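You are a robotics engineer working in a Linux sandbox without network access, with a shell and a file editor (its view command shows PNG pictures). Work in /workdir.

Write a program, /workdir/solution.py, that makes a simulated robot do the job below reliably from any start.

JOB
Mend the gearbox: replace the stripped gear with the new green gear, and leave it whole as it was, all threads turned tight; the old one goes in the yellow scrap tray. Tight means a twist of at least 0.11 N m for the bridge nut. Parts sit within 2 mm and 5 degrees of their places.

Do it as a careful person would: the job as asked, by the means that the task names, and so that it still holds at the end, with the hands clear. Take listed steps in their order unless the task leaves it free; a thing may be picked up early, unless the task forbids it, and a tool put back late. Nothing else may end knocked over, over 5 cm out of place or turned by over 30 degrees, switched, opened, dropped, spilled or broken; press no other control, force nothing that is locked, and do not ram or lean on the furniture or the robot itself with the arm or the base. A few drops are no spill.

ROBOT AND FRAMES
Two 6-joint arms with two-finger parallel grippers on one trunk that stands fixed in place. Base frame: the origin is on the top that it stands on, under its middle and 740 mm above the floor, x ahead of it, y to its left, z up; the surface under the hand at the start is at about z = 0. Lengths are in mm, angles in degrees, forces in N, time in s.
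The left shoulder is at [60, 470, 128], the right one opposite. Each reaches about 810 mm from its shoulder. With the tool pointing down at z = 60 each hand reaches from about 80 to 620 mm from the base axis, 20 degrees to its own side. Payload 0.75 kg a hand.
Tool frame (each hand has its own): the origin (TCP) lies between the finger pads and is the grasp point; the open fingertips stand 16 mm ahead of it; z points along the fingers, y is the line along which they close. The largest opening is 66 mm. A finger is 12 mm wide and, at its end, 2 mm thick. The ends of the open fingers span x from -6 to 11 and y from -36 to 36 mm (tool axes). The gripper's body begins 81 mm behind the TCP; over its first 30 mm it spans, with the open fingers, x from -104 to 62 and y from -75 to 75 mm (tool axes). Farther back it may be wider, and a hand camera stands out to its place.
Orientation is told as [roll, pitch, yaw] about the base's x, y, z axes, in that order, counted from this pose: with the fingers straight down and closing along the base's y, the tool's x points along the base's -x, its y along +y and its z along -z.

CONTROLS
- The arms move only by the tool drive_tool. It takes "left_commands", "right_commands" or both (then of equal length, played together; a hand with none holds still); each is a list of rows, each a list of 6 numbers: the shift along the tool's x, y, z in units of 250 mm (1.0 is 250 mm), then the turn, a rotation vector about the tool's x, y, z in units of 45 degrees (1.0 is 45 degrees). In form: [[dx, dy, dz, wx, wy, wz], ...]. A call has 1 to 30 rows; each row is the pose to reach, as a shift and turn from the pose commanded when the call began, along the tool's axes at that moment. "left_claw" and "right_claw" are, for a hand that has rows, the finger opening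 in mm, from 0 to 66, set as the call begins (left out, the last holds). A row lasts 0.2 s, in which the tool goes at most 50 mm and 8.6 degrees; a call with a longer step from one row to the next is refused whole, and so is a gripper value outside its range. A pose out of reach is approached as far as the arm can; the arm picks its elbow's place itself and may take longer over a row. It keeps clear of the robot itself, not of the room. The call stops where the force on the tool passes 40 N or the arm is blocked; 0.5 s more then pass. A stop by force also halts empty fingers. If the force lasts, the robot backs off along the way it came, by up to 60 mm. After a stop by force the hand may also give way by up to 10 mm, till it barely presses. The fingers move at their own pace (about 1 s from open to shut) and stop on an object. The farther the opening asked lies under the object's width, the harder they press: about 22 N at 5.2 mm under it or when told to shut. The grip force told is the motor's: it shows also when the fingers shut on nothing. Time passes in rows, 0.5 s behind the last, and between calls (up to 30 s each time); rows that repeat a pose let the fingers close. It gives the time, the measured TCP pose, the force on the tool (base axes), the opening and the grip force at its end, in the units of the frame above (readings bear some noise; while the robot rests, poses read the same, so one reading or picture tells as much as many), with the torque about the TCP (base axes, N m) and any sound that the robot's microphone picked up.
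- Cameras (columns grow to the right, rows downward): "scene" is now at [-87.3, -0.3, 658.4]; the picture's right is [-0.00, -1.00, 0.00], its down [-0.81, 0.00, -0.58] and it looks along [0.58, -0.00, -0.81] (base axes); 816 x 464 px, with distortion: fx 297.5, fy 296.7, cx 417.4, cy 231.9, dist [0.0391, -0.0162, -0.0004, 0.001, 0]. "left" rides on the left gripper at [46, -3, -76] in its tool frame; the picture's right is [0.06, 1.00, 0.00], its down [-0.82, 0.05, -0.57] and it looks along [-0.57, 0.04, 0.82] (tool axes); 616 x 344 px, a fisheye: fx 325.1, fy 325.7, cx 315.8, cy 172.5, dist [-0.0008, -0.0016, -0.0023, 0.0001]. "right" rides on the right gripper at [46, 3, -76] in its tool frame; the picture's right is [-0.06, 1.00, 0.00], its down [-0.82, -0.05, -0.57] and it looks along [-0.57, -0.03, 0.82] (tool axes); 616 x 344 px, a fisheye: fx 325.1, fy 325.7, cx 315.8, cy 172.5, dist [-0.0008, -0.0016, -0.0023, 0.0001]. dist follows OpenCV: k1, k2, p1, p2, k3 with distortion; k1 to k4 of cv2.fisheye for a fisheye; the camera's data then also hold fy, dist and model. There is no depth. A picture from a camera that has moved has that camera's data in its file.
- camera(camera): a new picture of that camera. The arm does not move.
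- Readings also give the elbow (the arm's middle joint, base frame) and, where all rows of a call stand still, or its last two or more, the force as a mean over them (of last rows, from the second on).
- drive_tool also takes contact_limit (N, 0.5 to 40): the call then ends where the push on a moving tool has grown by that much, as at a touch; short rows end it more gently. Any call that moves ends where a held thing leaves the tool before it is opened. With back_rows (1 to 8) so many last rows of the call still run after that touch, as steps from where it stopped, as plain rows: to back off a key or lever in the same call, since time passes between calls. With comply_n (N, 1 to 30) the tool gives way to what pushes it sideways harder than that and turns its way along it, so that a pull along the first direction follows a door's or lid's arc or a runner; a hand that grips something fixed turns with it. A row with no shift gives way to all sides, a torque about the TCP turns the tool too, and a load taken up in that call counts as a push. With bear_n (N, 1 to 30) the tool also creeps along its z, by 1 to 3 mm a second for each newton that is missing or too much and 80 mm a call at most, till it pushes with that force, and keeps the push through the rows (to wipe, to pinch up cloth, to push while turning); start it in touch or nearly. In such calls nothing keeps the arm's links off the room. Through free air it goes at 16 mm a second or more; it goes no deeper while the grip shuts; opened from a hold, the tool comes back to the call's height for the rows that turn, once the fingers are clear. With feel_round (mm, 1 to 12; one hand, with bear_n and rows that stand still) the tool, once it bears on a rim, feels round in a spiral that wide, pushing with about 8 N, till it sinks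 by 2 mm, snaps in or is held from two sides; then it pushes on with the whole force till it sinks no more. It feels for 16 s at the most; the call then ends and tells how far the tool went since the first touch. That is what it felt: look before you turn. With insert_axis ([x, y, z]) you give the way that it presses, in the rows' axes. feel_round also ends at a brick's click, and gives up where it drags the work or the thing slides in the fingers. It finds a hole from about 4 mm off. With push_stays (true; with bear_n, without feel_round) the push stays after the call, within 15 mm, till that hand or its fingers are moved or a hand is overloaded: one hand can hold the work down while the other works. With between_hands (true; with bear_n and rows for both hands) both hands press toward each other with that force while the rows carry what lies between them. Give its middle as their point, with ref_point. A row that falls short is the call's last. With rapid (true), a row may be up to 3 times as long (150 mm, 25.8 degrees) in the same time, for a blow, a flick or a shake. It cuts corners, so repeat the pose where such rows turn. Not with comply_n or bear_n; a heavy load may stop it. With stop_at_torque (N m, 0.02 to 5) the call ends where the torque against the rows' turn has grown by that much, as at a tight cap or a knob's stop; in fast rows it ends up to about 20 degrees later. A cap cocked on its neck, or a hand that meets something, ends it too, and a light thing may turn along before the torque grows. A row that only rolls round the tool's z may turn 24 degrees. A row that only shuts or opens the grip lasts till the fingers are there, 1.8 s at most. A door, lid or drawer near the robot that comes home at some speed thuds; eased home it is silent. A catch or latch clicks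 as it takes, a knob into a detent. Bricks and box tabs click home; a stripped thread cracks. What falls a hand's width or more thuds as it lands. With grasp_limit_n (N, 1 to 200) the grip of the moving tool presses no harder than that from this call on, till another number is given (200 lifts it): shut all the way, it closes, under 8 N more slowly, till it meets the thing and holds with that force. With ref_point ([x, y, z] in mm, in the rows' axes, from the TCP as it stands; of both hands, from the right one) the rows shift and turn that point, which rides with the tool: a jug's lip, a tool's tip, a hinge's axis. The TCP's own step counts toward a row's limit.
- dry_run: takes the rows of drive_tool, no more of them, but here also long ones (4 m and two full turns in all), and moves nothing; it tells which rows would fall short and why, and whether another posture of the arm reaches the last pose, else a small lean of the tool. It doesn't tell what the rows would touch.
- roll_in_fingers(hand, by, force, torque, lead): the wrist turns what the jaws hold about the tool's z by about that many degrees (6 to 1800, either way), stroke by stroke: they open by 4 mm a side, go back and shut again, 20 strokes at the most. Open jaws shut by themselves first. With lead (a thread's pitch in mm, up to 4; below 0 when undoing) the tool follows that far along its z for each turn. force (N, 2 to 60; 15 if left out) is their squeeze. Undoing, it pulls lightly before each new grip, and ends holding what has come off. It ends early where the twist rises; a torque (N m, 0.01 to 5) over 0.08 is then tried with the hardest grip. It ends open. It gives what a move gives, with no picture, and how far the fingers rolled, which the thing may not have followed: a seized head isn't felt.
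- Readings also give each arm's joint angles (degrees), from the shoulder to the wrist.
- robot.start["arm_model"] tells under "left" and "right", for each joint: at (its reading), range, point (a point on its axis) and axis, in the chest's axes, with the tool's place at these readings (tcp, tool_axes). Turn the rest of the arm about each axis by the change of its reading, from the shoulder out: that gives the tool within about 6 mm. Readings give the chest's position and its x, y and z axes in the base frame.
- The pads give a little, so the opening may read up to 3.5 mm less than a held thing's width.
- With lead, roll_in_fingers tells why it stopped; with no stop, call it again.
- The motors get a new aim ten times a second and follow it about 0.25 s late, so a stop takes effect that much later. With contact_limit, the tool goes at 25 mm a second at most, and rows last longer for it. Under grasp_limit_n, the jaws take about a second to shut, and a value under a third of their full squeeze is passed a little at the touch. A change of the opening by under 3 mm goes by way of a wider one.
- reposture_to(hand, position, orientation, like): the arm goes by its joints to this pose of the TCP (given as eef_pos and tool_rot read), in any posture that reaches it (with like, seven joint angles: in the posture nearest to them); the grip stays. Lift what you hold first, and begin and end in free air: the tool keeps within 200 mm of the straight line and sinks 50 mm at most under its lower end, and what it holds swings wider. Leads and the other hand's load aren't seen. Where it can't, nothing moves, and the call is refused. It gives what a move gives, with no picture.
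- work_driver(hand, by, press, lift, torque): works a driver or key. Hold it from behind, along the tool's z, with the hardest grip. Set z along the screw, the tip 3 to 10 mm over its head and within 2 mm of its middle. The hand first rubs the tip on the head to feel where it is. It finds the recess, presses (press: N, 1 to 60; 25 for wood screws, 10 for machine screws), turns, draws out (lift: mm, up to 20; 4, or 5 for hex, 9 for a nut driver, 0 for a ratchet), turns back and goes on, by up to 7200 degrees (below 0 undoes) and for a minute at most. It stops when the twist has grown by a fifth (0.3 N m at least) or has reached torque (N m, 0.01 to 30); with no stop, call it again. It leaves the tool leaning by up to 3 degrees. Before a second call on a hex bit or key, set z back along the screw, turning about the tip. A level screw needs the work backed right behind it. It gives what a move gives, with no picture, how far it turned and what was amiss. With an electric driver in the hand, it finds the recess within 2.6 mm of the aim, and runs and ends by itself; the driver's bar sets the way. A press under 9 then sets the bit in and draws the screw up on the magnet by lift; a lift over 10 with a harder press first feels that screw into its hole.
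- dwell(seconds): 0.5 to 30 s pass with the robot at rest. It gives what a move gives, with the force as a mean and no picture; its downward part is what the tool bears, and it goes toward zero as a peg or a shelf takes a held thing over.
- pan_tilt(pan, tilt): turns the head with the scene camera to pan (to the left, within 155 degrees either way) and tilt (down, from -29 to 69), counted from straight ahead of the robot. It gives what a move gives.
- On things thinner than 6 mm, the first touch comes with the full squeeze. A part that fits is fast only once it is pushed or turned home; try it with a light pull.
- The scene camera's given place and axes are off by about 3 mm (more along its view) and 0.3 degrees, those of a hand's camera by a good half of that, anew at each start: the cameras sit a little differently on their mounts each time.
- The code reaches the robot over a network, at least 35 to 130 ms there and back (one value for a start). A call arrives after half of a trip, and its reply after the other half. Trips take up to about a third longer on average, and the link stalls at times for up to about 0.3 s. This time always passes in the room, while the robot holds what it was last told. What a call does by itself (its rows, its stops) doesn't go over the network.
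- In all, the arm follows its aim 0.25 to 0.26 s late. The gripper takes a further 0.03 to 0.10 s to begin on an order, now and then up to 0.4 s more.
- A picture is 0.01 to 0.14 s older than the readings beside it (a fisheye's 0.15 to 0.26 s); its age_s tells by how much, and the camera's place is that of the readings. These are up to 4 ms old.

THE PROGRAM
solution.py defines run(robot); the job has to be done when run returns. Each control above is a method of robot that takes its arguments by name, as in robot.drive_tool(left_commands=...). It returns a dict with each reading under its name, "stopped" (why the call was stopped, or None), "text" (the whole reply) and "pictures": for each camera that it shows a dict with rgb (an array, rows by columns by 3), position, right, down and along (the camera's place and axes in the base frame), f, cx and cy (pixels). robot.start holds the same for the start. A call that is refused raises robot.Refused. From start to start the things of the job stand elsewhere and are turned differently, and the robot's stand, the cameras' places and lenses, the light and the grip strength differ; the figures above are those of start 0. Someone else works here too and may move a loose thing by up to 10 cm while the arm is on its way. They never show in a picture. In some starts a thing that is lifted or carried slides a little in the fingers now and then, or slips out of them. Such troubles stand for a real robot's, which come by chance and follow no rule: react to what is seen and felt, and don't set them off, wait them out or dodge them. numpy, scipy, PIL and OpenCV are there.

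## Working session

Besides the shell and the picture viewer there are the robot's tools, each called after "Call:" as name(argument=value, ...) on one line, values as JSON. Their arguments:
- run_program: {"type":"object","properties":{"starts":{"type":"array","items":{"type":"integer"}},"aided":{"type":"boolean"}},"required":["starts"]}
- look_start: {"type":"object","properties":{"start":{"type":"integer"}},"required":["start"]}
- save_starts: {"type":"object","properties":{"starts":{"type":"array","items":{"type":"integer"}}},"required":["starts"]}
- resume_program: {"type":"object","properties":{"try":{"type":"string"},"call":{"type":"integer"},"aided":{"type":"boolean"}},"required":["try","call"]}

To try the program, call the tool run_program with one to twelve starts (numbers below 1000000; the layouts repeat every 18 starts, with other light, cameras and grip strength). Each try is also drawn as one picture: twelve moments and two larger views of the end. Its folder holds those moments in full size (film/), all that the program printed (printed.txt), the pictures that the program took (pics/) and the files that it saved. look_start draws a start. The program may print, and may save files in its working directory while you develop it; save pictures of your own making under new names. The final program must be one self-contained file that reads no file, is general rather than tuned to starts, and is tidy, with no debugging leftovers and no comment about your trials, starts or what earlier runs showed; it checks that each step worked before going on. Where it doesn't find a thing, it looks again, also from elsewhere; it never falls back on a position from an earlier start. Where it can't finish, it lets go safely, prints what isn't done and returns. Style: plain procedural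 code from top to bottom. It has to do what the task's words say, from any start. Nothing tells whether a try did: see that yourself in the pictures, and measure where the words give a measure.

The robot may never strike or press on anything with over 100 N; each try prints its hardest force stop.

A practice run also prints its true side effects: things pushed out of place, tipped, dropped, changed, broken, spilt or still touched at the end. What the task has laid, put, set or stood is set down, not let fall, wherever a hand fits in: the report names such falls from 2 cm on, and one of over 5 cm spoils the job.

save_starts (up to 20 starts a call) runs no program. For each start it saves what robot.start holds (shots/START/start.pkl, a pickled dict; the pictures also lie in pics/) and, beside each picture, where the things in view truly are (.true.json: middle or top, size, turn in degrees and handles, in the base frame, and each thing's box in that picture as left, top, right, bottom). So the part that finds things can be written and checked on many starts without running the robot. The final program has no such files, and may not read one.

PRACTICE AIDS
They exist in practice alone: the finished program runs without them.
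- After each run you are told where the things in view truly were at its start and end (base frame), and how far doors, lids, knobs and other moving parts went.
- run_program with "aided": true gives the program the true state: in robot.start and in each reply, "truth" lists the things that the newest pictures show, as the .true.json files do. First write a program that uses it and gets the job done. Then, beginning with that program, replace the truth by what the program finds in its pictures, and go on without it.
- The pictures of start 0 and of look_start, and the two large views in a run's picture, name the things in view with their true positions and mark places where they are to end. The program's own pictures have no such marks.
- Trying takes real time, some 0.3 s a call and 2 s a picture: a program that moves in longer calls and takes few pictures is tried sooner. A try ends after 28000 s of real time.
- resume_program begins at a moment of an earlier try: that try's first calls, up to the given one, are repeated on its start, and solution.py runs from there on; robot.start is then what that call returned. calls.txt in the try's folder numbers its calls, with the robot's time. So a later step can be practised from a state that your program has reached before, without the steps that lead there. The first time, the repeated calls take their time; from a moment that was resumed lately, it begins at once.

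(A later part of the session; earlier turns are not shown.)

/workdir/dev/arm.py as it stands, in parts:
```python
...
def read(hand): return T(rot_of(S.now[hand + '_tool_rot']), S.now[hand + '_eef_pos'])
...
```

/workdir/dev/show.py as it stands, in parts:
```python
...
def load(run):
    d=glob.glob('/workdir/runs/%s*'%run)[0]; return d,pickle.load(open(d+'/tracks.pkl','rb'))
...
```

View /workdir/pics/m.png

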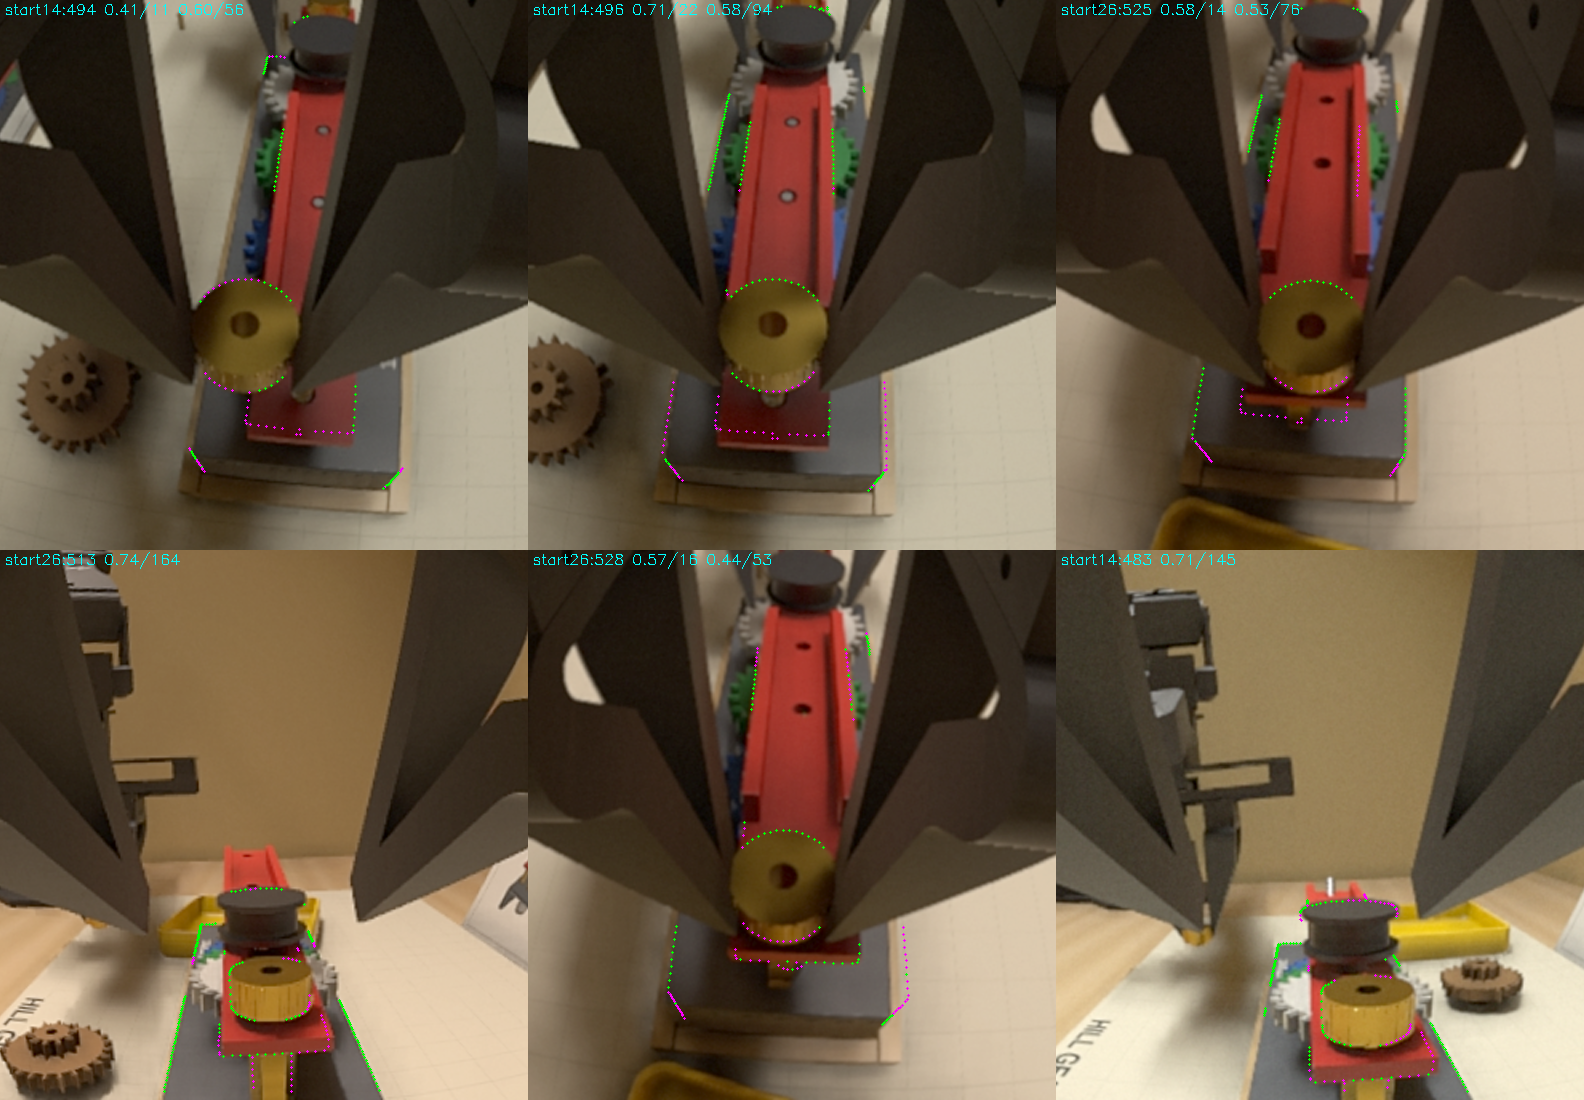

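```bash
cd /workdir && cat > dev/t13.py <<'E'
import sys,glob,pickle,re
for f in ('a_base','b_shapes','c_vision','d_arm'): exec(open('/workdir/src/%s.py'%f).read())
np.set_printoptions(precision=1, suppress=True, linewidth=220)
def sightings(d):
    M,A=pickle.load(open(d+'/moves.pkl','rb')); out={'left':[],'right':[]}
    for l in open(d+'/trace.txt'):
        m=re.match(r' *(\d+) +\d+s +sight (\w+) -> True (.*) err \[(.*)\]',l)
        if m:
            n,h=int(m[1]),m[2]; mv=[x for x in M if x['hand']==h and x['call']<n][-1]
            sh=max((float(a),int(b)) for a,b in re.findall(r'([\d.]+)/(\d+)',m[3]))
            out[h].append(dict(call=n,q=mv['q1'],read=mv['r1'],err=np.array(m[4].split(),float),share=sh,held=mv['held']))
    return A,out
if __name__=='__main__':
  for r in sys.argv[1:]:
    A,o=sightings('/workdir/runs/'+r)
    for s in o['left']: print(s['call'],s['q'].round(),s['read'][:3,3].round(),s['err'],s['share'],s['held'] or '')
    print()
E
python3 dev/t13.py 025_start14 025_start17
```

```text
20 [ 63.  38.  45.  -0.  98. -27.] [299.   0. 164.] [ 4.6  9.6  4.4  2.5 -0.1  2.5] (0.84, 296) 
23 [ 64.  36.  53.   1.  88. -29.] [294.  -9. 135.] [ 4.1  9.1  3.7  2.7 -0.   2.2] (0.75, 171) 
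25 [ 63.  36.  56.   1.  86. -29.] [294.  -7. 126.] [3.6 8.6 3.6 2.7 0.  2.2] (0.74, 159) 
102 [ 64.  36.  59.   1.  83. 150.] [293.  -8. 115.] [3.1 8.6 3.3 2.7 0.2 2.3] (0.73, 46) left nut
117 [ 51.  12. 109.  68.  35. -92.] [294.  19. 134.] [-5.5  8.7  2.2  0.9  2.7 -2. ] (0.86, 162) 
125 [  54.   20.  108.   77.   25. -100.] [304.  -5.  83.] [-7.   8.9  3.3 -0.2  2.9 -1.9] (0.68, 93) 
494 [ 64.  38.  52.  -3.  89. -24.] [305.  -5. 129.] [ 4.4 12.2  0.1  0.3 -0.2  2.5] (0.6, 56) left nut
496 [ 64.  38.  52.   0.  89. -28.] [293.  -9. 123.] [ 4.2 12.2  0.4  0.2 -0.3  2.3] (0.58, 94) left nut
506 [ 64.  39.  52.   0.  89. -28.] [293. -10. 120.] [ 4.6 12.6  0.3  0.3 -0.3  2.3] (0.5, 119) 
517 [ 64.  39.  48.   0.  94. -28.] [294. -10. 143.] [ 4.3 13.1  0.4  0.4 -0.2  2.2] (0.53, 127) 
519 [ 64.  39.  50.   0.  91. -28.] [295. -11. 131.] [ 4.1 12.5  0.5  0.3 -0.2  2.3] (0.53, 113) 
535 [ 64.  39.  48.   0.  93. -28.] [294. -10. 142.] [ 4.3 13.   0.5  0.4 -0.1  2.2] (0.55, 129) 
538 [ 64.  39.  50.   0.  91. -28.] [294. -11. 129.] [ 4.2 12.7  0.4  0.4 -0.1  2.2] (0.48, 103) 
554 [ 64.  38.  49.   0.  93. -28.] [293. -10. 143.] [ 4.3 12.7  0.4  0.4 -0.1  2.2] (0.6, 144) 
558 [ 64.  38.  51.   0.  90. -28.] [294. -10. 130.] [ 4.3 12.6  0.2  0.5 -0.1  2.1] (0.53, 111) 

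19 [ 58.  42.  37.  -0.  98. -32.] [348.   3. 167.] [ 1.9  0.7 -2.6  1.2 -1.5  0.7] (0.86, 258) 
22 [ 58.  45.  36.   2.  99. -32.] [345.   1. 142.] [ 0.7  0.1 -3.   1.3 -1.5  0.5] (0.79, 217) 
26 [ 58.  44.  40.   2.  96. -32.] [348.   1. 136.] [ 0.5  0.1 -3.5  1.3 -1.4  0.5] (0.78, 167) 
98 [ 58.  43.  45.   2.  92. 150.] [347.   1. 120.] [-0.3  0.5 -1.5  1.4 -1.7  0.5] (0.74, 62) left nut
113 [ 44.  16. 101.  62.  41. -86.] [349.  29. 137.] [-5.2  0.6 -4.4  1.7 -0.9 -1.1] (0.9, 152) 
117 [ 47.  24.  99.  70.  35. -94.] [354.   2.  90.] [-5.9 -0.4 -4.1  1.3 -1.  -1.2] (0.82, 111) 
487 [ 57.  45.  37.   2.  97. -31.] [356.   3. 137.] [-0.7  1.2 -2.7  1.1 -1.9  0.9] (0.74, 80) left nut
492 [ 58.  44.  41.   2.  94. -33.] [349.   0. 125.] [-1.   1.1 -3.   1.1 -2.2  1. ] (0.79, 126) left nut
502 [ 58.  44.  41.   2.  94. -33.] [349.   1. 123.] [-0.9  0.5 -2.7  1.2 -2.3  1. ] (0.65, 157) 
```

```bash
cd /workdir; wc -l src/*.py; cat src/a_base.py src/b_shapes.py
```

```text
   67 src/a_base.py
  139 src/b_shapes.py
  267 src/c_vision.py
  202 src/d_arm.py
  190 src/e_look.py
  422 src/f_job.py
 1287 total
"""Mend the gearbox: undo the nuts, lift the bridge off, swap the gear, build it up again and scrap the old gear.

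Poses are 4 x 4 matrices in mm, angles are in degrees. The gearbox's own frame has its origin on the table under
the gearbox's middle, y toward the motor end and z up. A part's frame has its origin in the middle of its underside.
"""
from types import SimpleNamespace

import cv2
import numpy as np

inv, norm = np.linalg.inv, np.linalg.norm
S = SimpleNamespace()  # what the program knows of the robot and the things


class Setback(Exception):
    """A step did not work out."""


# ---------------------------------------------------------------- poses

def turn(v):
    return cv2.Rodrigues(np.radians(np.array(v, float)))[0]


def rotvec(R):
    return np.degrees(cv2.Rodrigues(np.ascontiguousarray(R))[0].ravel())


def pose(p=(0, 0, 0), R=np.eye(3)):
    M = np.eye(4)
    M[:3, :3], M[:3, 3] = R, p
    return M


def apply(M, P):
    return np.asarray(P, float) @ M[:3, :3].T + M[:3, 3]


def gap(A, B):
    """The shift and turn, in the outer frame's axes, that take A to B."""
    return np.r_[B[:3, 3] - A[:3, 3], rotvec(B[:3, :3] @ A[:3, :3].T)]


def shifted(M, d):
    return pose(M[:3, 3] + d[:3], turn(d[3:]) @ M[:3, :3])


def raised(M, z):
    return pose((0, 0, z)) @ M


def spun(M, angle):
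    return M @ pose(R=turn([0, 0, angle]))


def pointing(roll, pitch, yaw):
    return turn([0, 0, yaw]) @ turn([0, pitch, 0]) @ turn([roll, 0, 0]) @ np.diag([-1., 1, -1])


def from_axes(axes):
    return turn(rotvec(np.array(axes, float).T))


def cross(a, b):
    return a[..., 0] * b[..., 1] - a[..., 1] * b[..., 0]


# ---------------------------------------------------------------- the things, as stacks of coloured prisms

PALETTE = {'board': (190, 172, 140), 'wood': (160, 125, 80), 'frame': (66, 62, 62), 'red': (150, 32, 24),
           'brass': (135, 92, 24), 'blue': (30, 58, 120), 'green': (30, 90, 36), 'brown': (100, 64, 36),
           'black': (36, 32, 30), 'yellow': (185, 130, 8), 'hole': (12, 14, 10)}
COLOURS = list(PALETTE)


def ring(r, x=0, y=0, n=24):
    t = np.arange(n) * 2 * np.pi / n
    return np.c_[x + r * np.cos(t), y + r * np.sin(t)]


def rect(x0, x1, y0, y1):
    return np.array([[x0, y0], [x1, y0], [x1, y1], [x0, y1]], float)


def wheel():
    tooth = np.array([[21.65, -1.4], [25.7, -.5], [25.7, .5], [21.65, 1.4]])
    return np.vstack([tooth @ turn([0, 0, 7.5 + 15 * i])[:2, :2].T for i in range(24)])


def prism(colour, z0, z1, *loops, sharp=True):
    """Without a colour, a prism only hides what is behind it. The edges of sharp ones are looked for in pictures."""
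    a = np.vstack(loops)
    lo, hi = a.min(0), a.max(0)
    return SimpleNamespace(colour=COLOURS.index(colour) if colour else -1, z=np.array([z0, z1], float), corner=a,
                           ahead=np.vstack([np.roll(l, -1, 0) - l for l in loops]),
                           behind=np.vstack([l - np.roll(l, 1, 0) for l in loops]),
                           lo=lo, hi=hi, round=norm(2 * a - lo - hi, axis=1).max() < 1.2 * (hi - lo).min(),
                           sharp=sharp and bool(colour))


def moved(shape, by, sharp=True):
    return [SimpleNamespace(**{**vars(p), 'z': p.z + by[2], 'corner': p.corner + by[:2], 'lo': p.lo + by[:2],
                               'hi': p.hi + by[:2], 'sharp': p.sharp and sharp}) for p in shape]


def gear(colour):
    return [prism(colour, 0, 8, ring(7), sharp=False), prism(colour, 8, 16, wheel()),
            prism(colour, 16, 24, ring(9), sharp=False), prism('hole', 24, 24.05, ring(2.6, n=12))]


def bridge(rise):
    """The white gear and its pulley come off with the bridge. They hang in it, or rise in it where they are borne."""
    holes = [ring(2.7, 0, y, 12) for y in (-STUD_Y, GEAR_Y, BLUE_Y, STUD_Y)]
    shaft = moved(PULLEY, (0, 0, 4)) + [prism(None, -18, -10, ring(26)), prism(None, -34, 4, ring(7))]
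    return [prism('red', 0, 4, rect(-13, 13, -102, 102), *holes),
            prism('red', 4, 14, rect(-13, -10, -18, 70), rect(10, 13, -18, 70))] + moved(shaft, (0, WHITE_Y, rise))


def grasp(point, lean):
    """The tool's pose that has a point between its pads, closing along x with the camera on the y side."""
    R = turn([lean, 0, 0]) @ pointing(0, 0, -90)
    return pose(np.array(point) - R @ [1 if lean else 0, 0, 9], R)


BOARD_TOP, PLATE_TOP, PILLAR_TOP, PIN_TOP, PULLEY_SEAT, STUD_TOP = 18, 54, 81, 85, 92, 95
BLUE_Y, GEAR_Y, WHITE_Y, STUD_Y = 27.3, -7.1, -41.5, 90
BOARD = [prism('board', 0, BOARD_TOP, rect(-145, 175, -340, 340), sharp=False)]
# The rim round the frame, the leaflet and three pegs.
FIXTURES = [prism('wood', 18, 26, rect(-39, 39, -110, 110), rect(-33, 33, -104, 104), sharp=False),
            prism(None, 18, 19, rect(-33, 33, -104, 104)),
            *[prism(None, 0, z, rect(x, 400, -240, 240)) for x, z in ((186, 50), (212, 120), (250, 270))],
            *[prism(None, 18, 32, ring(3, x, -190, 12)) for x in (-45, 30, 105)]]
FRAME = [prism('frame', 50, PLATE_TOP, rect(-32, 32, -103, 103)),
         prism('frame', 18, 50, rect(-32, 32, -103, -97), rect(-32, 32, 97, 103)),
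         prism(None, PLATE_TOP, 64, ring(12, 0, 62)), prism(None, PLATE_TOP, 62, ring(26, 0, BLUE_Y)),
         prism(None, 62, 70, ring(12, 0, BLUE_Y)),
         *[prism(None, PLATE_TOP, PIN_TOP, ring(2.5, 0, y, 6)) for y in (BLUE_Y, GEAR_Y, WHITE_Y)],
         *[prism('brass', PLATE_TOP, PILLAR_TOP, ring(5.2, 0, y, 12)) for y in (-STUD_Y, STUD_Y)],
         *[prism(None, PILLAR_TOP, STUD_TOP, ring(2.5, 0, y, 6)) for y in (-STUD_Y, STUD_Y)]]
NUT = [prism('brass', 0, 3, ring(5), sharp=False), prism('brass', 3, 12, ring(10), ring(2.6, n=12))]
PULLEY = [prism('black', 11, 13, ring(15)), prism(None, 0, 11, ring(14.8))]
TRAY_EDGE = np.vstack([ring(10, 45 * x, 45 * y, 12)[np.arange(4) + 3 * i - 12]
                       for i, (x, y) in enumerate([(1, 1), (-1, 1), (-1, -1), (1, -1)])])
TRAY = [prism('yellow', 0, 22, TRAY_EDGE, TRAY_EDGE * .95), prism('yellow', 0, 4, TRAY_EDGE, sharp=False)]

# The left hand as it steadies the frame.
STEADYING = [prism(None, 54, 130, rect(-50, -19, 76, 150), rect(19, 50, 76, 150)),
             prism(None, 85, 300, rect(-78, 78, 130, 330)), prism(None, 195, 300, rect(-26, 26, 85, 140)),
             prism(None, 62, 100, rect(-16, 16, 150, 210))]

SIDE = {'left': 1, 'right': -1}
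OTHER = {'left': 'right', 'right': 'left'}
# spins: turns that leave a part as it was; phases: turns to try when looking for it; middle, area: its patch from above
GEAR_WAYS = dict(seat=(0, GEAR_Y, PLATE_TOP), hand='right', grasp=grasp((0, 0, 12), 15), opening=66, width=49,
                 spins=range(0, 360, 15), phases=(0, -5, 5), lying=pose(), middle=12, area=1600)
NUT_WAYS = dict(shape=NUT, colour='brass', grasp=spun(grasp((0, 0, 12), 0), 180), opening=34, width=18.3,
                spins=range(0, 360, 15), phases=(0,), lying=pose(), middle=8, area=330)
PARTS = {
    'old gear': SimpleNamespace(shape=gear('brown'), colour='brown', **GEAR_WAYS),
    'new gear': SimpleNamespace(shape=gear('green'), colour='green', **GEAR_WAYS),
    'left nut': SimpleNamespace(seat=(0, STUD_Y, 85), hand='left', **NUT_WAYS),
    'right nut': SimpleNamespace(seat=(0, -STUD_Y, 85), hand='right', **NUT_WAYS),
    'bridge': SimpleNamespace(shape=bridge(7), colour='red', seat=(0, 0, PILLAR_TOP), hand='right',
                              grasp=grasp((0, -9, 5), 15), opening=44, width=25.3, spins=(0,), phases=(0,),
                              lying=pose((0, 0, 18.2), turn([-10.2, 0, 0])), middle=24, area=4600),
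    'tray': SimpleNamespace(shape=TRAY, colour='yellow', phases=(0,), lying=pose(), middle=12, area=10000)}
HANGING = {**{name: part.shape for name, part in PARTS.items()}, 'bridge': bridge(0)}
# The edge of a finger that the hand's camera sees, from the finger's inner face.
FINGER = np.array([[15.6, 18.65, -20], [8.73, .26, 17], [-1.02, -.13, 16], [-21.93, 5.76, -40]])


def hand_points(width):
    fingers = [(x, side * (width / 2 + y), z)
               for z, x0, x1, thick in ((17, -6, 11, 3), (0, -8, 12, 10), (-20, -15, 16, 19), (-50, -26, 25, 32))
               for x in (x0, (x0 + x1) / 2, x1) for y in (0, thick) for side in (1, -1)]
    rail = [(x, y, -81) for x in (-32, 0, 32) for y in np.linspace(-75, 75, 7)]
    block = [(x, y, z) for x in (-104, -80, -55) for y in (-24, 0, 24) for z in (-81, -125)]
    camera = [(x, y, z) for x in (35, 62) for y in (-14, 14) for z in (-62, -95)]
    return np.array(fingers + rail + block + camera, float)


def rim_points(p, step):
    """Points along a prism's sides, about a step apart, with the direction of the side at each."""
    length = norm(p.ahead, axis=1)
    n = np.ceil(length / step).astype(int)
    i = np.repeat(np.arange(len(n)), n)
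    along = (np.arange(n.sum()) - np.repeat(n.cumsum() - n, n) + .5) / n[i]
    return p.corner[i] + along[:, None] * p.ahead[i], p.ahead[i] / length[i, None]


def underside(shape):
    return np.vstack([np.insert(rim_points(p, 8)[0], 2, p.z[0], 1) for p in shape])


def clearance(points, things):
    """How far the points stay from the things."""
    least = np.inf
    for shape, M in things:
        Q = apply(inv(M), points)
        for p in shape:
            out, half = np.abs(Q[..., :2] - (p.lo + p.hi) / 2), (p.hi - p.lo) / 2
            beside = norm(out, axis=-1) - half[0] if p.round else (out - half).max(-1)
            least = min(least, np.maximum(beside, np.abs(Q[..., 2] - p.z.mean()) - np.ptp(p.z) / 2).min())
    return least
```

```bash
cd /workdir; cat src/c_vision.py src/d_arm.py
```

```text
# ---------------------------------------------------------------- pictures

MIX = np.array([[1 / 3, 1 / 3, 1 / 3], [1, -1, 0], [.5, .5, -1]], np.float32)
SPREAD = np.array([.55, .16, .22], np.float32)


def tone(rgb):
    """Brightness, red over green and yellow over blue, all on a log scale."""
    return np.log(np.maximum(np.asarray(rgb, np.float32), 0) + 12) @ MIX.T


TONES = tone(list(PALETTE.values()))


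def likeness(tones, colour):
    return 1 / (1 + (((tones - TONES[colour]) / SPREAD) ** 2).sum(-1) / 3)


def camera_pose(c):
    return pose(c['position'], from_axes([c['right'], c['down'], c['along']]))


def project(c, P):
    k = c['dist']
    x, y, z = P[..., 0], P[..., 1], P[..., 2]
    if c['model'] == 'fisheye':
        r = np.hypot(x, y) + 1e-9
        a = np.arctan2(r, z)
        q = np.minimum(a, 1.4) ** 2
        s = a * (1 + q * (k[0] + q * (k[1] + q * (k[2] + q * k[3])))) / r
        x, y = x * s, y * s
    else:
        x, y = x / np.maximum(z, 1e-3), y / np.maximum(z, 1e-3)
        q = np.minimum(x * x + y * y, 3.)
        s = 1 + q * (k[0] + q * (k[1] + q * k[4]))
        x, y = x * s + 2 * k[2] * x * y + k[3] * (q + 2 * x * x), y * s + k[2] * (q + 2 * y * y) + 2 * k[3] * x * y
    return np.stack([c['cx'] + c['f'] * x, c['cy'] + c['fy'] * y], -1)


def rays(c, uv):
    m = (uv - [c['cx'], c['cy']]) / [c['f'], c['fy']]
    for _ in range(5):
        a = norm(m, axis=-1, keepdims=True) + 1e-9
        d = np.c_[m / a * np.sin(a), np.cos(a)] if c['model'] == 'fisheye' else np.c_[m, np.ones(len(m))]
        m = m + (uv - project(c, d)) / [c['f'], c['fy']]
    return d / norm(d, axis=-1, keepdims=True)


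def sample(image, uv):
    u, v = np.moveaxis(uv, -1, 0).astype(np.float32)
    return cv2.remap(image, u, v, cv2.INTER_CUBIC, borderMode=cv2.BORDER_REPLICATE)


def in_view(c, uv):
    h, w = c['hidden'].shape
    u, v = np.moveaxis(uv, -1, 0)
    inside = (u > 4) & (u < w - 5) & (v > 4) & (v < h - 5)
    return inside & ~c['hidden'][v.clip(0, h - 1).astype(int), u.clip(0, w - 1).astype(int)]


def develop(c, gain=1.):
    c['soft'] = cv2.GaussianBlur(c['rgb'].astype(np.float32), (0, 0), .7) * np.float32(gain)
    c['tone'] = tone(c['soft'])
    c['maps'] = {}
    c.setdefault('hidden', np.zeros(c['rgb'].shape[:2], bool))


def board_gain(c, things, gain):
    """The gains that give the lit part of the board its known colour; the given ones if little of the board shows."""
    h, w = c['hidden'].shape
    uv = np.mgrid[8:w:16, 8:h:16].reshape(2, -1).T
    uv = uv[in_view(c, uv)]
    uv = uv[cast(things, rays(c, uv))[1] == COLOURS.index('board')]
    if len(uv) < 30:
        return gain
    rgb = c['rgb'][uv[:, 1], uv[:, 0]].astype(float)
    return np.array(PALETTE['board']) / np.median(rgb[rgb.sum(1) >= np.median(rgb.sum(1))], axis=0).clip(20)


def finger_mask(c, mount, width):
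    mask = np.zeros(c['rgb'].shape[:2], np.uint8)
    rim = np.vstack([[[25, 150, -47], [25, 15, -47], [21, 26, -42]], FINGER[1:], [[-29, 8, -58], [-29, 150, -58]]])
    rim = np.vstack([np.linspace(a, b, 8) for a, b in zip(rim, np.roll(rim, -1, 0))])
    for side in (1, -1):
        uv = project(c, apply(inv(mount), (rim + [0, width / 2, 0]) * [1, side, 1]))
        cv2.fillPoly(mask, [np.rint(uv).astype(np.int32)], 1)
    return cv2.dilate(mask, np.ones((9, 9))) > 0


def cast(things, D):
    """Depth, colour and prism number of what each ray meets. Things are (shape, pose in the camera's frame)."""
    depth, colour, owner = np.full(len(D), 1e9), np.full(len(D), -1), np.full(len(D), -1)
    number = -1
    for shape, M in things:
        o, d = inv(M)[:3, 3], D @ M[:3, :3]
        dz = np.where(np.abs(d[:, 2]) < 1e-6, 1e-6, d[:, 2])
        for p in shape:
            number += 1
            t = (p.z - o[2]) / dz[:, None]
            enter, leave = np.maximum(t.min(1), 0), t.max(1)
            A, B = o[:2] + d[:, :2] * enter[:, None], o[:2] + d[:, :2] * leave[:, None]
            i = np.flatnonzero((leave > 0) & (enter < depth)
                               & (np.minimum(A, B) < p.hi).all(1) & (np.maximum(A, B) > p.lo).all(1))
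            w, across = p.corner - o[:2], cross(d[i, None, :2], p.ahead) + 1e-12
            t, s = cross(w, p.ahead) / across, cross(w, d[i, None, :2]) / across
            met = (s >= 0) & (s < 1) & (t > enter[i, None])
            hit = np.where(met.sum(1) % 2 == 1, enter[i], np.where(met, t, 1e9).min(1))
            ok = (hit <= leave[i]) & (hit < depth[i])
            depth[i[ok]], colour[i[ok]], owner[i[ok]] = hit[ok], p.colour, number
    return depth, colour, owner


def outline(shape, M, step=2.):
    """Points on the rims and upright contours of a shape, with their directions and prism numbers."""
    o = inv(M)[:2, 3]
    rows = []
    for number, p in enumerate(shape):
        if p.sharp:
            xy, direction = rim_points(p, step)
            rows += [np.c_[xy, np.full(len(xy), z), direction, np.tile([0, number], (len(xy), 1))]
                     for z in p.z[int(p.z[1] - p.z[0] < 1):]]
            xy = p.corner[cross(p.corner - o, p.ahead) * cross(p.corner - o, p.behind) < 0]
            rows += [np.c_[xy, np.tile([z, 0, 0, 1, number], (len(xy), 1))] for z in np.arange(p.z[0] + 1, p.z[1], step)]
    rows = np.vstack(rows)
    return rows[:, :3], rows[:, 3:6], rows[:, 6]


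def drawn(c, M, P, D):
    """Where edge points fall in the picture, and the edges' normals there."""
    uv = project(c, apply(M, P))
    t = project(c, apply(M, P + .1 * D)) - uv
    return uv, np.c_[-t[:, 1], t[:, 0]] / (norm(t, axis=1, keepdims=True) + 1e-9)


def visible(c, shape, M, others):
    """The edge points that should show between two known colours, with their directions and those colours."""
    P, D, number = outline(shape, M)
    uv, n = drawn(c, M, P, D)
    ok = in_view(c, uv) & (apply(M, P)[:, 2] > 10)
    P, D, number, uv, n = P[ok], D[ok], number[ok], uv[ok], n[ok]
    beside = (uv + np.array([-2.5, -.3, .3, 2.5])[:, None, None] * n).reshape(-1, 2)
    depth, colour, owner = (a.reshape(4, -1) for a in cast([(shape, M)] + others, rays(c, beside)))
    own = ((owner[1:3] == number) & (np.abs(depth[1:3] - norm(apply(M, P), axis=1)) < 3)).any(0)
    ok = own & (colour[1] != colour[2]) & (colour[0] == colour[1]) & (colour[2] == colour[3]) & (colour.min(0) >= 0)
    return P[ok], D[ok], colour[1, ok], colour[2, ok]


def halfway(profiles, j):
    """Where, in half pixels from j, each profile is halfway through its step."""
    window = profiles[np.arange(len(j))[:, None], j[:, None] + np.arange(-4, 5)]
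    step = window[:, -1:] - window[:, :1]
    done = ((window - window[:, :1]) * step).sum(-1) / ((step * step).sum(-1) + 1e-6)
    return 4.5 - done.clip(0, 1).sum(1)


def find_edges(c, uv, n, A, B, reach):
    """Along each normal, the offset of the best step from colour A to colour B, and how much it counts."""
    s = np.arange(-reach - 3, reach + 3.1, .5)
    rgb = sample(c['soft'], uv[:, None] + s[:, None] * n[:, None])
    t = tone(rgb)
    way = (TONES[B] - TONES[A]) / SPREAD ** 2
    way /= norm(way * SPREAD, axis=1, keepdims=True)
    g = ((t[:, 2:] - t[:, :-2]) * way[:, None]).sum(-1)[:, 4:-4]
    peak = (g[:, 1:-1] >= g[:, :-2]) & (g[:, 1:-1] > g[:, 2:])
    score = peak * g[:, 1:-1].clip(0, .6) * likeness(t[:, 2:-10], A[:, None]) * likeness(t[:, 10:-2], B[:, None])
    score /= 1 + (s[6:-6] / reach) ** 2
    j, best = score.argmax(1) + 6, score.max(1)
    return s[j] + halfway(rgb, j) / 2, (best / .12).clip(0, 1) * (best > .02)


def nudged(M, x, pivot):
    R = turn(x[3:])
    return M @ pose(pivot + x[:3] - R @ pivot, R)


def align(c, M, M0, P, uv, n, offset, weight, reach, slack, pivot):
    """Move M so that its edge points meet the found edges, staying within about slack of M0."""
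    D = inv(M0) @ M
    moved = np.r_[apply(D, pivot) - pivot, rotvec(D[:3, :3])]
    J = np.stack([((project(c, apply(nudged(M, e, pivot), P)) - uv) * n).sum(1) * 100 for e in np.eye(6) / 100], 1)
    hold, x = 1 / np.array(slack, float) ** 2, np.zeros(6)
    for scale in reach * np.array([1, .6, .4, .3, .25]):
        w = weight / (1 + ((offset - J @ x) / scale) ** 2) ** 2 / 4
        x = np.linalg.solve(J.T @ (w[:, None] * J) + np.diag(hold), J.T @ (w * offset) - hold * moved)
    return nudged(M, x, pivot), (np.abs(offset - J @ x) < 1) & (weight > 0)


def slide(c, shape, M, others, reach):
    """Slide a shape over the picture to where its edges have their colours; gives a score and the pose."""
    P, D, A, B = visible(c, shape, M, others)
    if len(P) < 10:
        return 0, M
    P, D, A, B = (a[::1 + len(P) // 200] for a in (P, D, A, B))
    uv, n = drawn(c, M, P, D)
    maps = c['maps']
    for colour in set(A) | set(B):
        if colour not in maps:
            maps[colour] = np.pad(likeness(c['tone'], colour) * ~c['hidden'], 90)
    total = 0
    for a, b, ka, kb in zip(np.rint(uv - 2 * n).astype(int) + 90, np.rint(uv + 2 * n).astype(int) + 90, A, B):
        a, b = (np.s_[v - reach:v + reach + 1, u - reach:u + reach + 1] for u, v in (a, b))
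        total = total + np.maximum(maps[ka][a] * maps[kb][b] - maps[kb][a] * maps[ka][b], 0)
    total = cv2.GaussianBlur(total / (len(P) + 5), (0, 0), 1)
    v, u = np.unravel_index(total.argmax(), total.shape)
    a, b = rays(c, np.median(uv, 0) + [[0, 0], [u - reach, v - reach]])
    return total.max(), pose(R=turn(np.degrees(np.cross(a, b)))) @ M


def track(c, shape, guesses, others, slack, search=0, pivot=np.zeros(3)):
    """Fit a shape to the picture from the best of the guesses; gives its pose, and the share and count of edges met."""
    M0 = M = guesses[0]
    if search:
        _, M, M0 = max((slide(c, shape, G, others, search) + (G,) for G in guesses), key=lambda found: found[0])
    for i, reach in enumerate((8, 6, 4, 3, 2)):
        if i % 2 == 0:
            P, D, A, B = visible(c, shape, M, others)
        if len(P) < 10:
            return M0, 0, 0
        uv, n = drawn(c, M, P, D)
        offset, weight = find_edges(c, uv, n, A, B, reach)
        M, met = align(c, M, M0, P, uv, n, offset, weight, reach, slack, pivot)
    return M, met.mean(), met.sum()


def fit_mount(c, mount, width):
    """The hand camera's pose in the tool's frame, from the dark fingers' edges in its picture."""
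    P, D = [], []
    spans = np.linspace(.35, .95, 12), np.linspace(.2, .8, 5), np.linspace(.04, .9, 20)
    for side in (1, -1):
        corners = (FINGER + [0, width / 2, 0]) * [1, side, 1]
        for a, b, t in zip(corners, corners[1:], spans):
            P.append(a + t[:, None] * (b - a))
            D.append(np.tile(side * (b - a) / norm(b - a), (len(t), 1)))
    P, D, M = np.vstack(P), np.vstack(D), inv(mount)
    grey = c['soft'].mean(-1)
    for reach in (25, 18, 12, 8, 5, 3, 3):
        uv, n = drawn(c, M, P, D)
        s = np.arange(-reach - 3, reach + 3.1, .5)
        profiles = sample(grey, uv[:, None] + s[:, None] * n[:, None]).clip(0)
        rise = np.log((profiles[:, 2:] + 12) / (profiles[:, :-2] + 12))[:, 5:-5]
        j = rise.argmax(1) + 6
        M, met = align(c, M, inv(mount), P, uv, n, s[j] + halfway(profiles[..., None], j) / 2, 4. * (rise.max(1) > .12),
                       reach * .6, (1.5, 1.5, 1.5, .1, .1, .1), mount[:3, 3])
    return inv(M) if met.mean() > .6 else mount


def patches(c, eye, colour, z, area):
    """The patches of a colour in a view from above of the plane at height z, each as an array of its points."""
    step = 2.
    grid = np.mgrid[area[0]:area[1]:step, area[2]:area[3]:step, z:z + 1].transpose(1, 2, 3, 0)[:, :, 0]
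    uv = project(c, apply(inv(eye), grid))
    tones = sample(c['tone'], uv)
    alike = np.stack([likeness(tones, k) for k in range(len(COLOURS))])
    mine = alike[COLOURS.index(colour)]
    mask = in_view(c, uv) & (mine > .35) & (mine > .9 * alike.max(0))
    mask = cv2.morphologyEx(mask.astype(np.uint8), cv2.MORPH_OPEN, np.ones((2, 2)), anchor=(0, 0))
    count, labels = cv2.connectedComponents(cv2.dilate(mask, np.ones((5, 5))))
    found = [grid[(labels == k) & (mask > 0)] for k in range(1, count)]
    return [points for points in found if len(points) > 12]


def box_round(points):
    """The middle of the least rectangle round some points, and the turn that takes y to its long side."""
    middle, (a, b), angle = cv2.minAreaRect(points[:, :2].astype(np.float32))
    return np.array(middle), (angle + (90 if a > b else 0) + 90) % 180 - 90


# ---------------------------------------------------------------- the arms

USED = [0, 1, 3, 4, 5, 6]  # the joints that move
PLAY = np.array([.28, .62, .3, .1, .05, .22])  # how far friction holds each joint behind its aim
ROW = np.array([250, 250, 250, 45, 45, 45])


def hear(reply):
    S.now.update(reply)
    for hand, a in S.arm.items():
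        a.read = pose(S.now[hand + '_eef_pos'], pointing(*S.now[hand + '_tool_rot']))
    return reply


def meet_arm(hand):
    """An arm's joints and camera. Its error takes a read pose to the true one, its sag takes it to the commanded one."""
    a, model, c = S.arm[hand], S.now['arm_model'][hand], S.now['pictures'][hand]
    chest = pose(S.now['chest position'], from_axes(S.now['chest axes']))
    axes = np.array(model['axis'])[USED] @ chest[:3, :3].T
    a.axes, a.points = axes / norm(axes, axis=1, keepdims=True), apply(chest, np.array(model['point'])[USED])
    a.zero, a.end = np.array(model['at'])[USED], chest @ pose(model['tcp'], from_axes(model['tool_axes']))
    a.low, a.high = np.array(model['range'])[USED].T
    a.low[2], a.low[5], a.high[5] = 38, -np.inf, np.inf  # the elbow stays bent; the wrist's roll is checked afterwards
    a.aim, a.sag, a.error, a.gain = a.read, np.zeros(6), np.zeros(6), 1.
    a.held, a.grip, a.steadying, a.sighted = None, None, False, None
    develop(c)
    a.told_mount = inv(a.read) @ camera_pose(c)
    a.mount = fit_mount(c, a.told_mount, width(hand))


def angles(hand):
    return np.array(S.now[hand + '_joint angles'])[USED]


def width(hand):
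    return S.now[hand + '_grip_width']


def tool(hand):
    """The tool's true pose in the gearbox's frame."""
    return inv(S.box) @ shifted(S.arm[hand].read, S.arm[hand].error)


def as_read(hand, M):
    return shifted(S.box @ M, -S.arm[hand].error)


def carried(hand):
    return tool(hand) @ S.arm[hand].grip


def carrying(hand, M):
    return M @ inv(S.arm[hand].grip)


def forward(a, q):
    """The pose that would be read at these joint angles, and its change with each of them."""
    M, axes, points = np.eye(4), [], []
    for axis, point, angle in zip(a.axes, a.points, q - a.zero):
        axes.append(M[:3, :3] @ axis)
        points.append(apply(M, point))
        R = turn(axis * angle)
        M = M @ pose(point - R @ point, R)
    M = M @ a.end
    return M, np.vstack([np.radians(np.cross(axes, M[:3, 3] - np.array(points))).T, np.array(axes).T])


def joints(a, goal, q):
    """The joint angles that come nearest to a pose, found from q on."""
    weight = np.array([1, 1, 1, 2, 2, 2.])
    for _ in range(40):
        M, J = forward(a, q)
        J, e = J * weight[:, None], gap(M, goal) * weight
        step = np.linalg.solve(J.T @ J + .01 * np.eye(6), J.T @ e)
        J = J * ~((q <= a.low) & (step < 0) | (q >= a.high) & (step > 0))
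        step = np.linalg.solve(J.T @ J + .01 * np.eye(6), J.T @ e)
        q = np.clip(q + step / max(1, np.abs(step).max() / 25), a.low, a.high)
        if np.abs(step).max() < .003:
            break
    return q


def posture(hand, M):
    """The joint angles for a pose in the gearbox's frame, and whether they reach it."""
    a, goal, q = S.arm[hand], as_read(hand, M), S.arm[hand].zero.copy()
    x = a.end[:3, 0]
    q[5] += SIDE[hand] * np.degrees(np.arctan2(cross(x, goal[:3, 0]), x[:2] @ goal[:2, 0]))
    q = joints(a, goal, q)
    q[5] = (q[5] + 180) % 360 - 180
    return q, norm(gap(forward(a, q)[0], goal)) < 1 and abs(q[5]) < 169


def play(hand, rows, aim, claw=None, **more):
    """Play rows that end at aim, and notice a stop or the loss of what the hand holds."""
    a = S.arm[hand]
    more[hand + '_commands'] = (np.array(rows) / ROW).tolist()
    if claw is not None:
        more[hand + '_claw'] = float(claw)
    try:
        stopped = hear(S.robot.drive_tool(**more))['stopped']
    except S.robot.Refused as why:
        raise Setback('a move of the %s hand was refused: %s' % (hand, why))
    a.aim = shifted(a.read, a.sag) if stopped else aim
    if stopped and a.held and 'stop_at_torque' not in more:
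        hear(S.robot.dwell(seconds=1))
    if a.held and width(hand) < PARTS[a.held].width * .6:
        name, M = a.held, carried(hand)
        S.at[name], a.held = pose((*M[:2, 3], BOARD_TOP)) @ PARTS[name].lying, None
        S.lost.add(name)
        raise Setback('the %s slipped out of the fingers' % name)
    return stopped


def drive(hand, poses, claw=None):
    start = inv(S.arm[hand].aim)
    stopped = play(hand, [gap(np.eye(4), start @ M) for M in poses], poses[-1], claw)
    if stopped:
        raise Setback('the %s hand was stopped: %s' % (hand, stopped))


def move(hand, goal, pace=25, hold=1, touch=False):
    """Go straight to a pose, leading each joint by its play. Unless it touches something, learn the sag from it."""
    a, goal, q = S.arm[hand], as_read(hand, goal), angles(hand)
    M, way = a.read, gap(a.read, goal)
    n = min(29 - hold, int(max(norm(way[:3]) / pace, norm(way[3:]) / 6)) + 1)
    model, J = forward(a, q)
    pull = gap(M, a.aim) - a.sag
    lag = np.clip(np.linalg.lstsq(J, pull, rcond=1e-3)[0], -PLAY, PLAY)
    pull, poses = pull - J @ lag, []
    for t in np.arange(1, n + 1) / n:
        before, q = q, q + np.linalg.lstsq(J, gap(forward(a, q)[0], shifted(model, way * t)), rcond=1e-3)[0]
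        J, lag = forward(a, q)[1], np.clip(lag + (q - before) * PLAY / .06, -PLAY, PLAY)
        poses.append(shifted(shifted(M, way * t), a.sag + J @ lag + pull * (1 - t)))
    drive(hand, poses + poses[-1:] * hold)
    if not touch:
        a.sag += .35 * gap(a.read, goal).clip(-4, 4)


def settle(hand, goal, near=.6, tries=4):
    """Move again until the tool is near a pose. Where something keeps it off, that is not taken for sag."""
    sag = S.arm[hand].sag.copy()
    for _ in range(tries):
        if norm(gap(tool(hand), goal) / [1, 1, 2, 1.2, 1.2, 1.2]) > near:
            move(hand, goal)
    if norm(gap(tool(hand), goal)[:3]) > 5:
        S.arm[hand].sag = sag
        raise Setback('something is in the way of the %s hand' % hand)


def fingers(hand, opening):
    """Open or shut the fingers, with the arm at ease where it is."""
    a = S.arm[hand]
    drive(hand, [shifted(a.read, a.sag)] * 2, opening)
    for _ in range(3):
        if abs(width(hand) - opening) > 2 and (opening or S.now[hand + '_finger_force'] < 10):
            drive(hand, [a.aim] * 2)


def spin(hand, angle, rise=0., pace=22, **more):
    """Roll the downward tool, anticlockwise as seen from above."""
    n = int(abs(angle) / pace) + 1
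    rows = np.outer(np.arange(1, n + 1) / n, [0, 0, -rise, 0, 0, -angle])
    return play(hand, rows, S.arm[hand].aim @ pose(rows[-1, :3], turn(rows[-1, 3:])), **more)


def sweep(a, q0, q1, step):
    """The read poses on the way between two postures, at most step mm and step / 5 degrees apart."""
    poses = [forward(a, q)[0] for q in np.linspace(q0, q1, 13)]
    longest = max(max(norm(d[:3]), 5 * norm(d[3:])) for d in map(gap, poses, poses[1:]))
    return [forward(a, q)[0] for q in np.linspace(q0, q1, int(12 * longest / step) + 2)]


def travel(hand, goal, opening=None):
    """Go up, across and down to a pose, as low as the things on the way allow."""
    a = S.arm[hand]
    if a.steadying:  # a stop of the other hand may have changed this one's aim
        move(hand, raised(tool(hand), 25), touch=True)
        a.aim, a.steadying = shifted(a.read, a.sag), False
    start, around = tool(hand), things(hand) + [(BOARD, np.eye(4))]
    points = hand_points(max(width(hand), opening or 0))
    if a.held:
        points = np.vstack([points, apply(a.grip, underside(HANGING[a.held]))])
    for height in max(start[2, 3], goal[2, 3]) + np.arange(0, 130, 12):
        q0, q1 = (posture(hand, raised(M, height - M[2, 3]))[0] for M in (start, goal))
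        q1[5] = q1[5].clip(-169, 169)
        way = [inv(S.box) @ shifted(M, a.error) for M in sweep(a, q0, q1, 10)]
        if clearance(np.array([apply(M, points) for M in way]), around) > 12:
            break
    if height > start[2, 3] + 1:
        move(hand, way[0], hold=0)
    poses = [shifted(M, a.sag) for M in sweep(a, angles(hand), q1, 33)]
    for i in range(0, len(poses), 24):
        drive(hand, poses[i:i + 24], opening)
    if opening and abs(width(hand) - opening) > 2:
        fingers(hand, opening)
    move(hand, goal if posture(hand, goal)[1] else inv(S.box) @ shifted(forward(a, posture(hand, goal)[0])[0], a.error))


def rest(hand):
    goal = inv(S.box) @ pose((250, 330 * SIDE[hand], 200), pointing(0, 0, 0))
    if norm(gap(tool(hand), goal)) > 30:
        travel(hand, goal)
```

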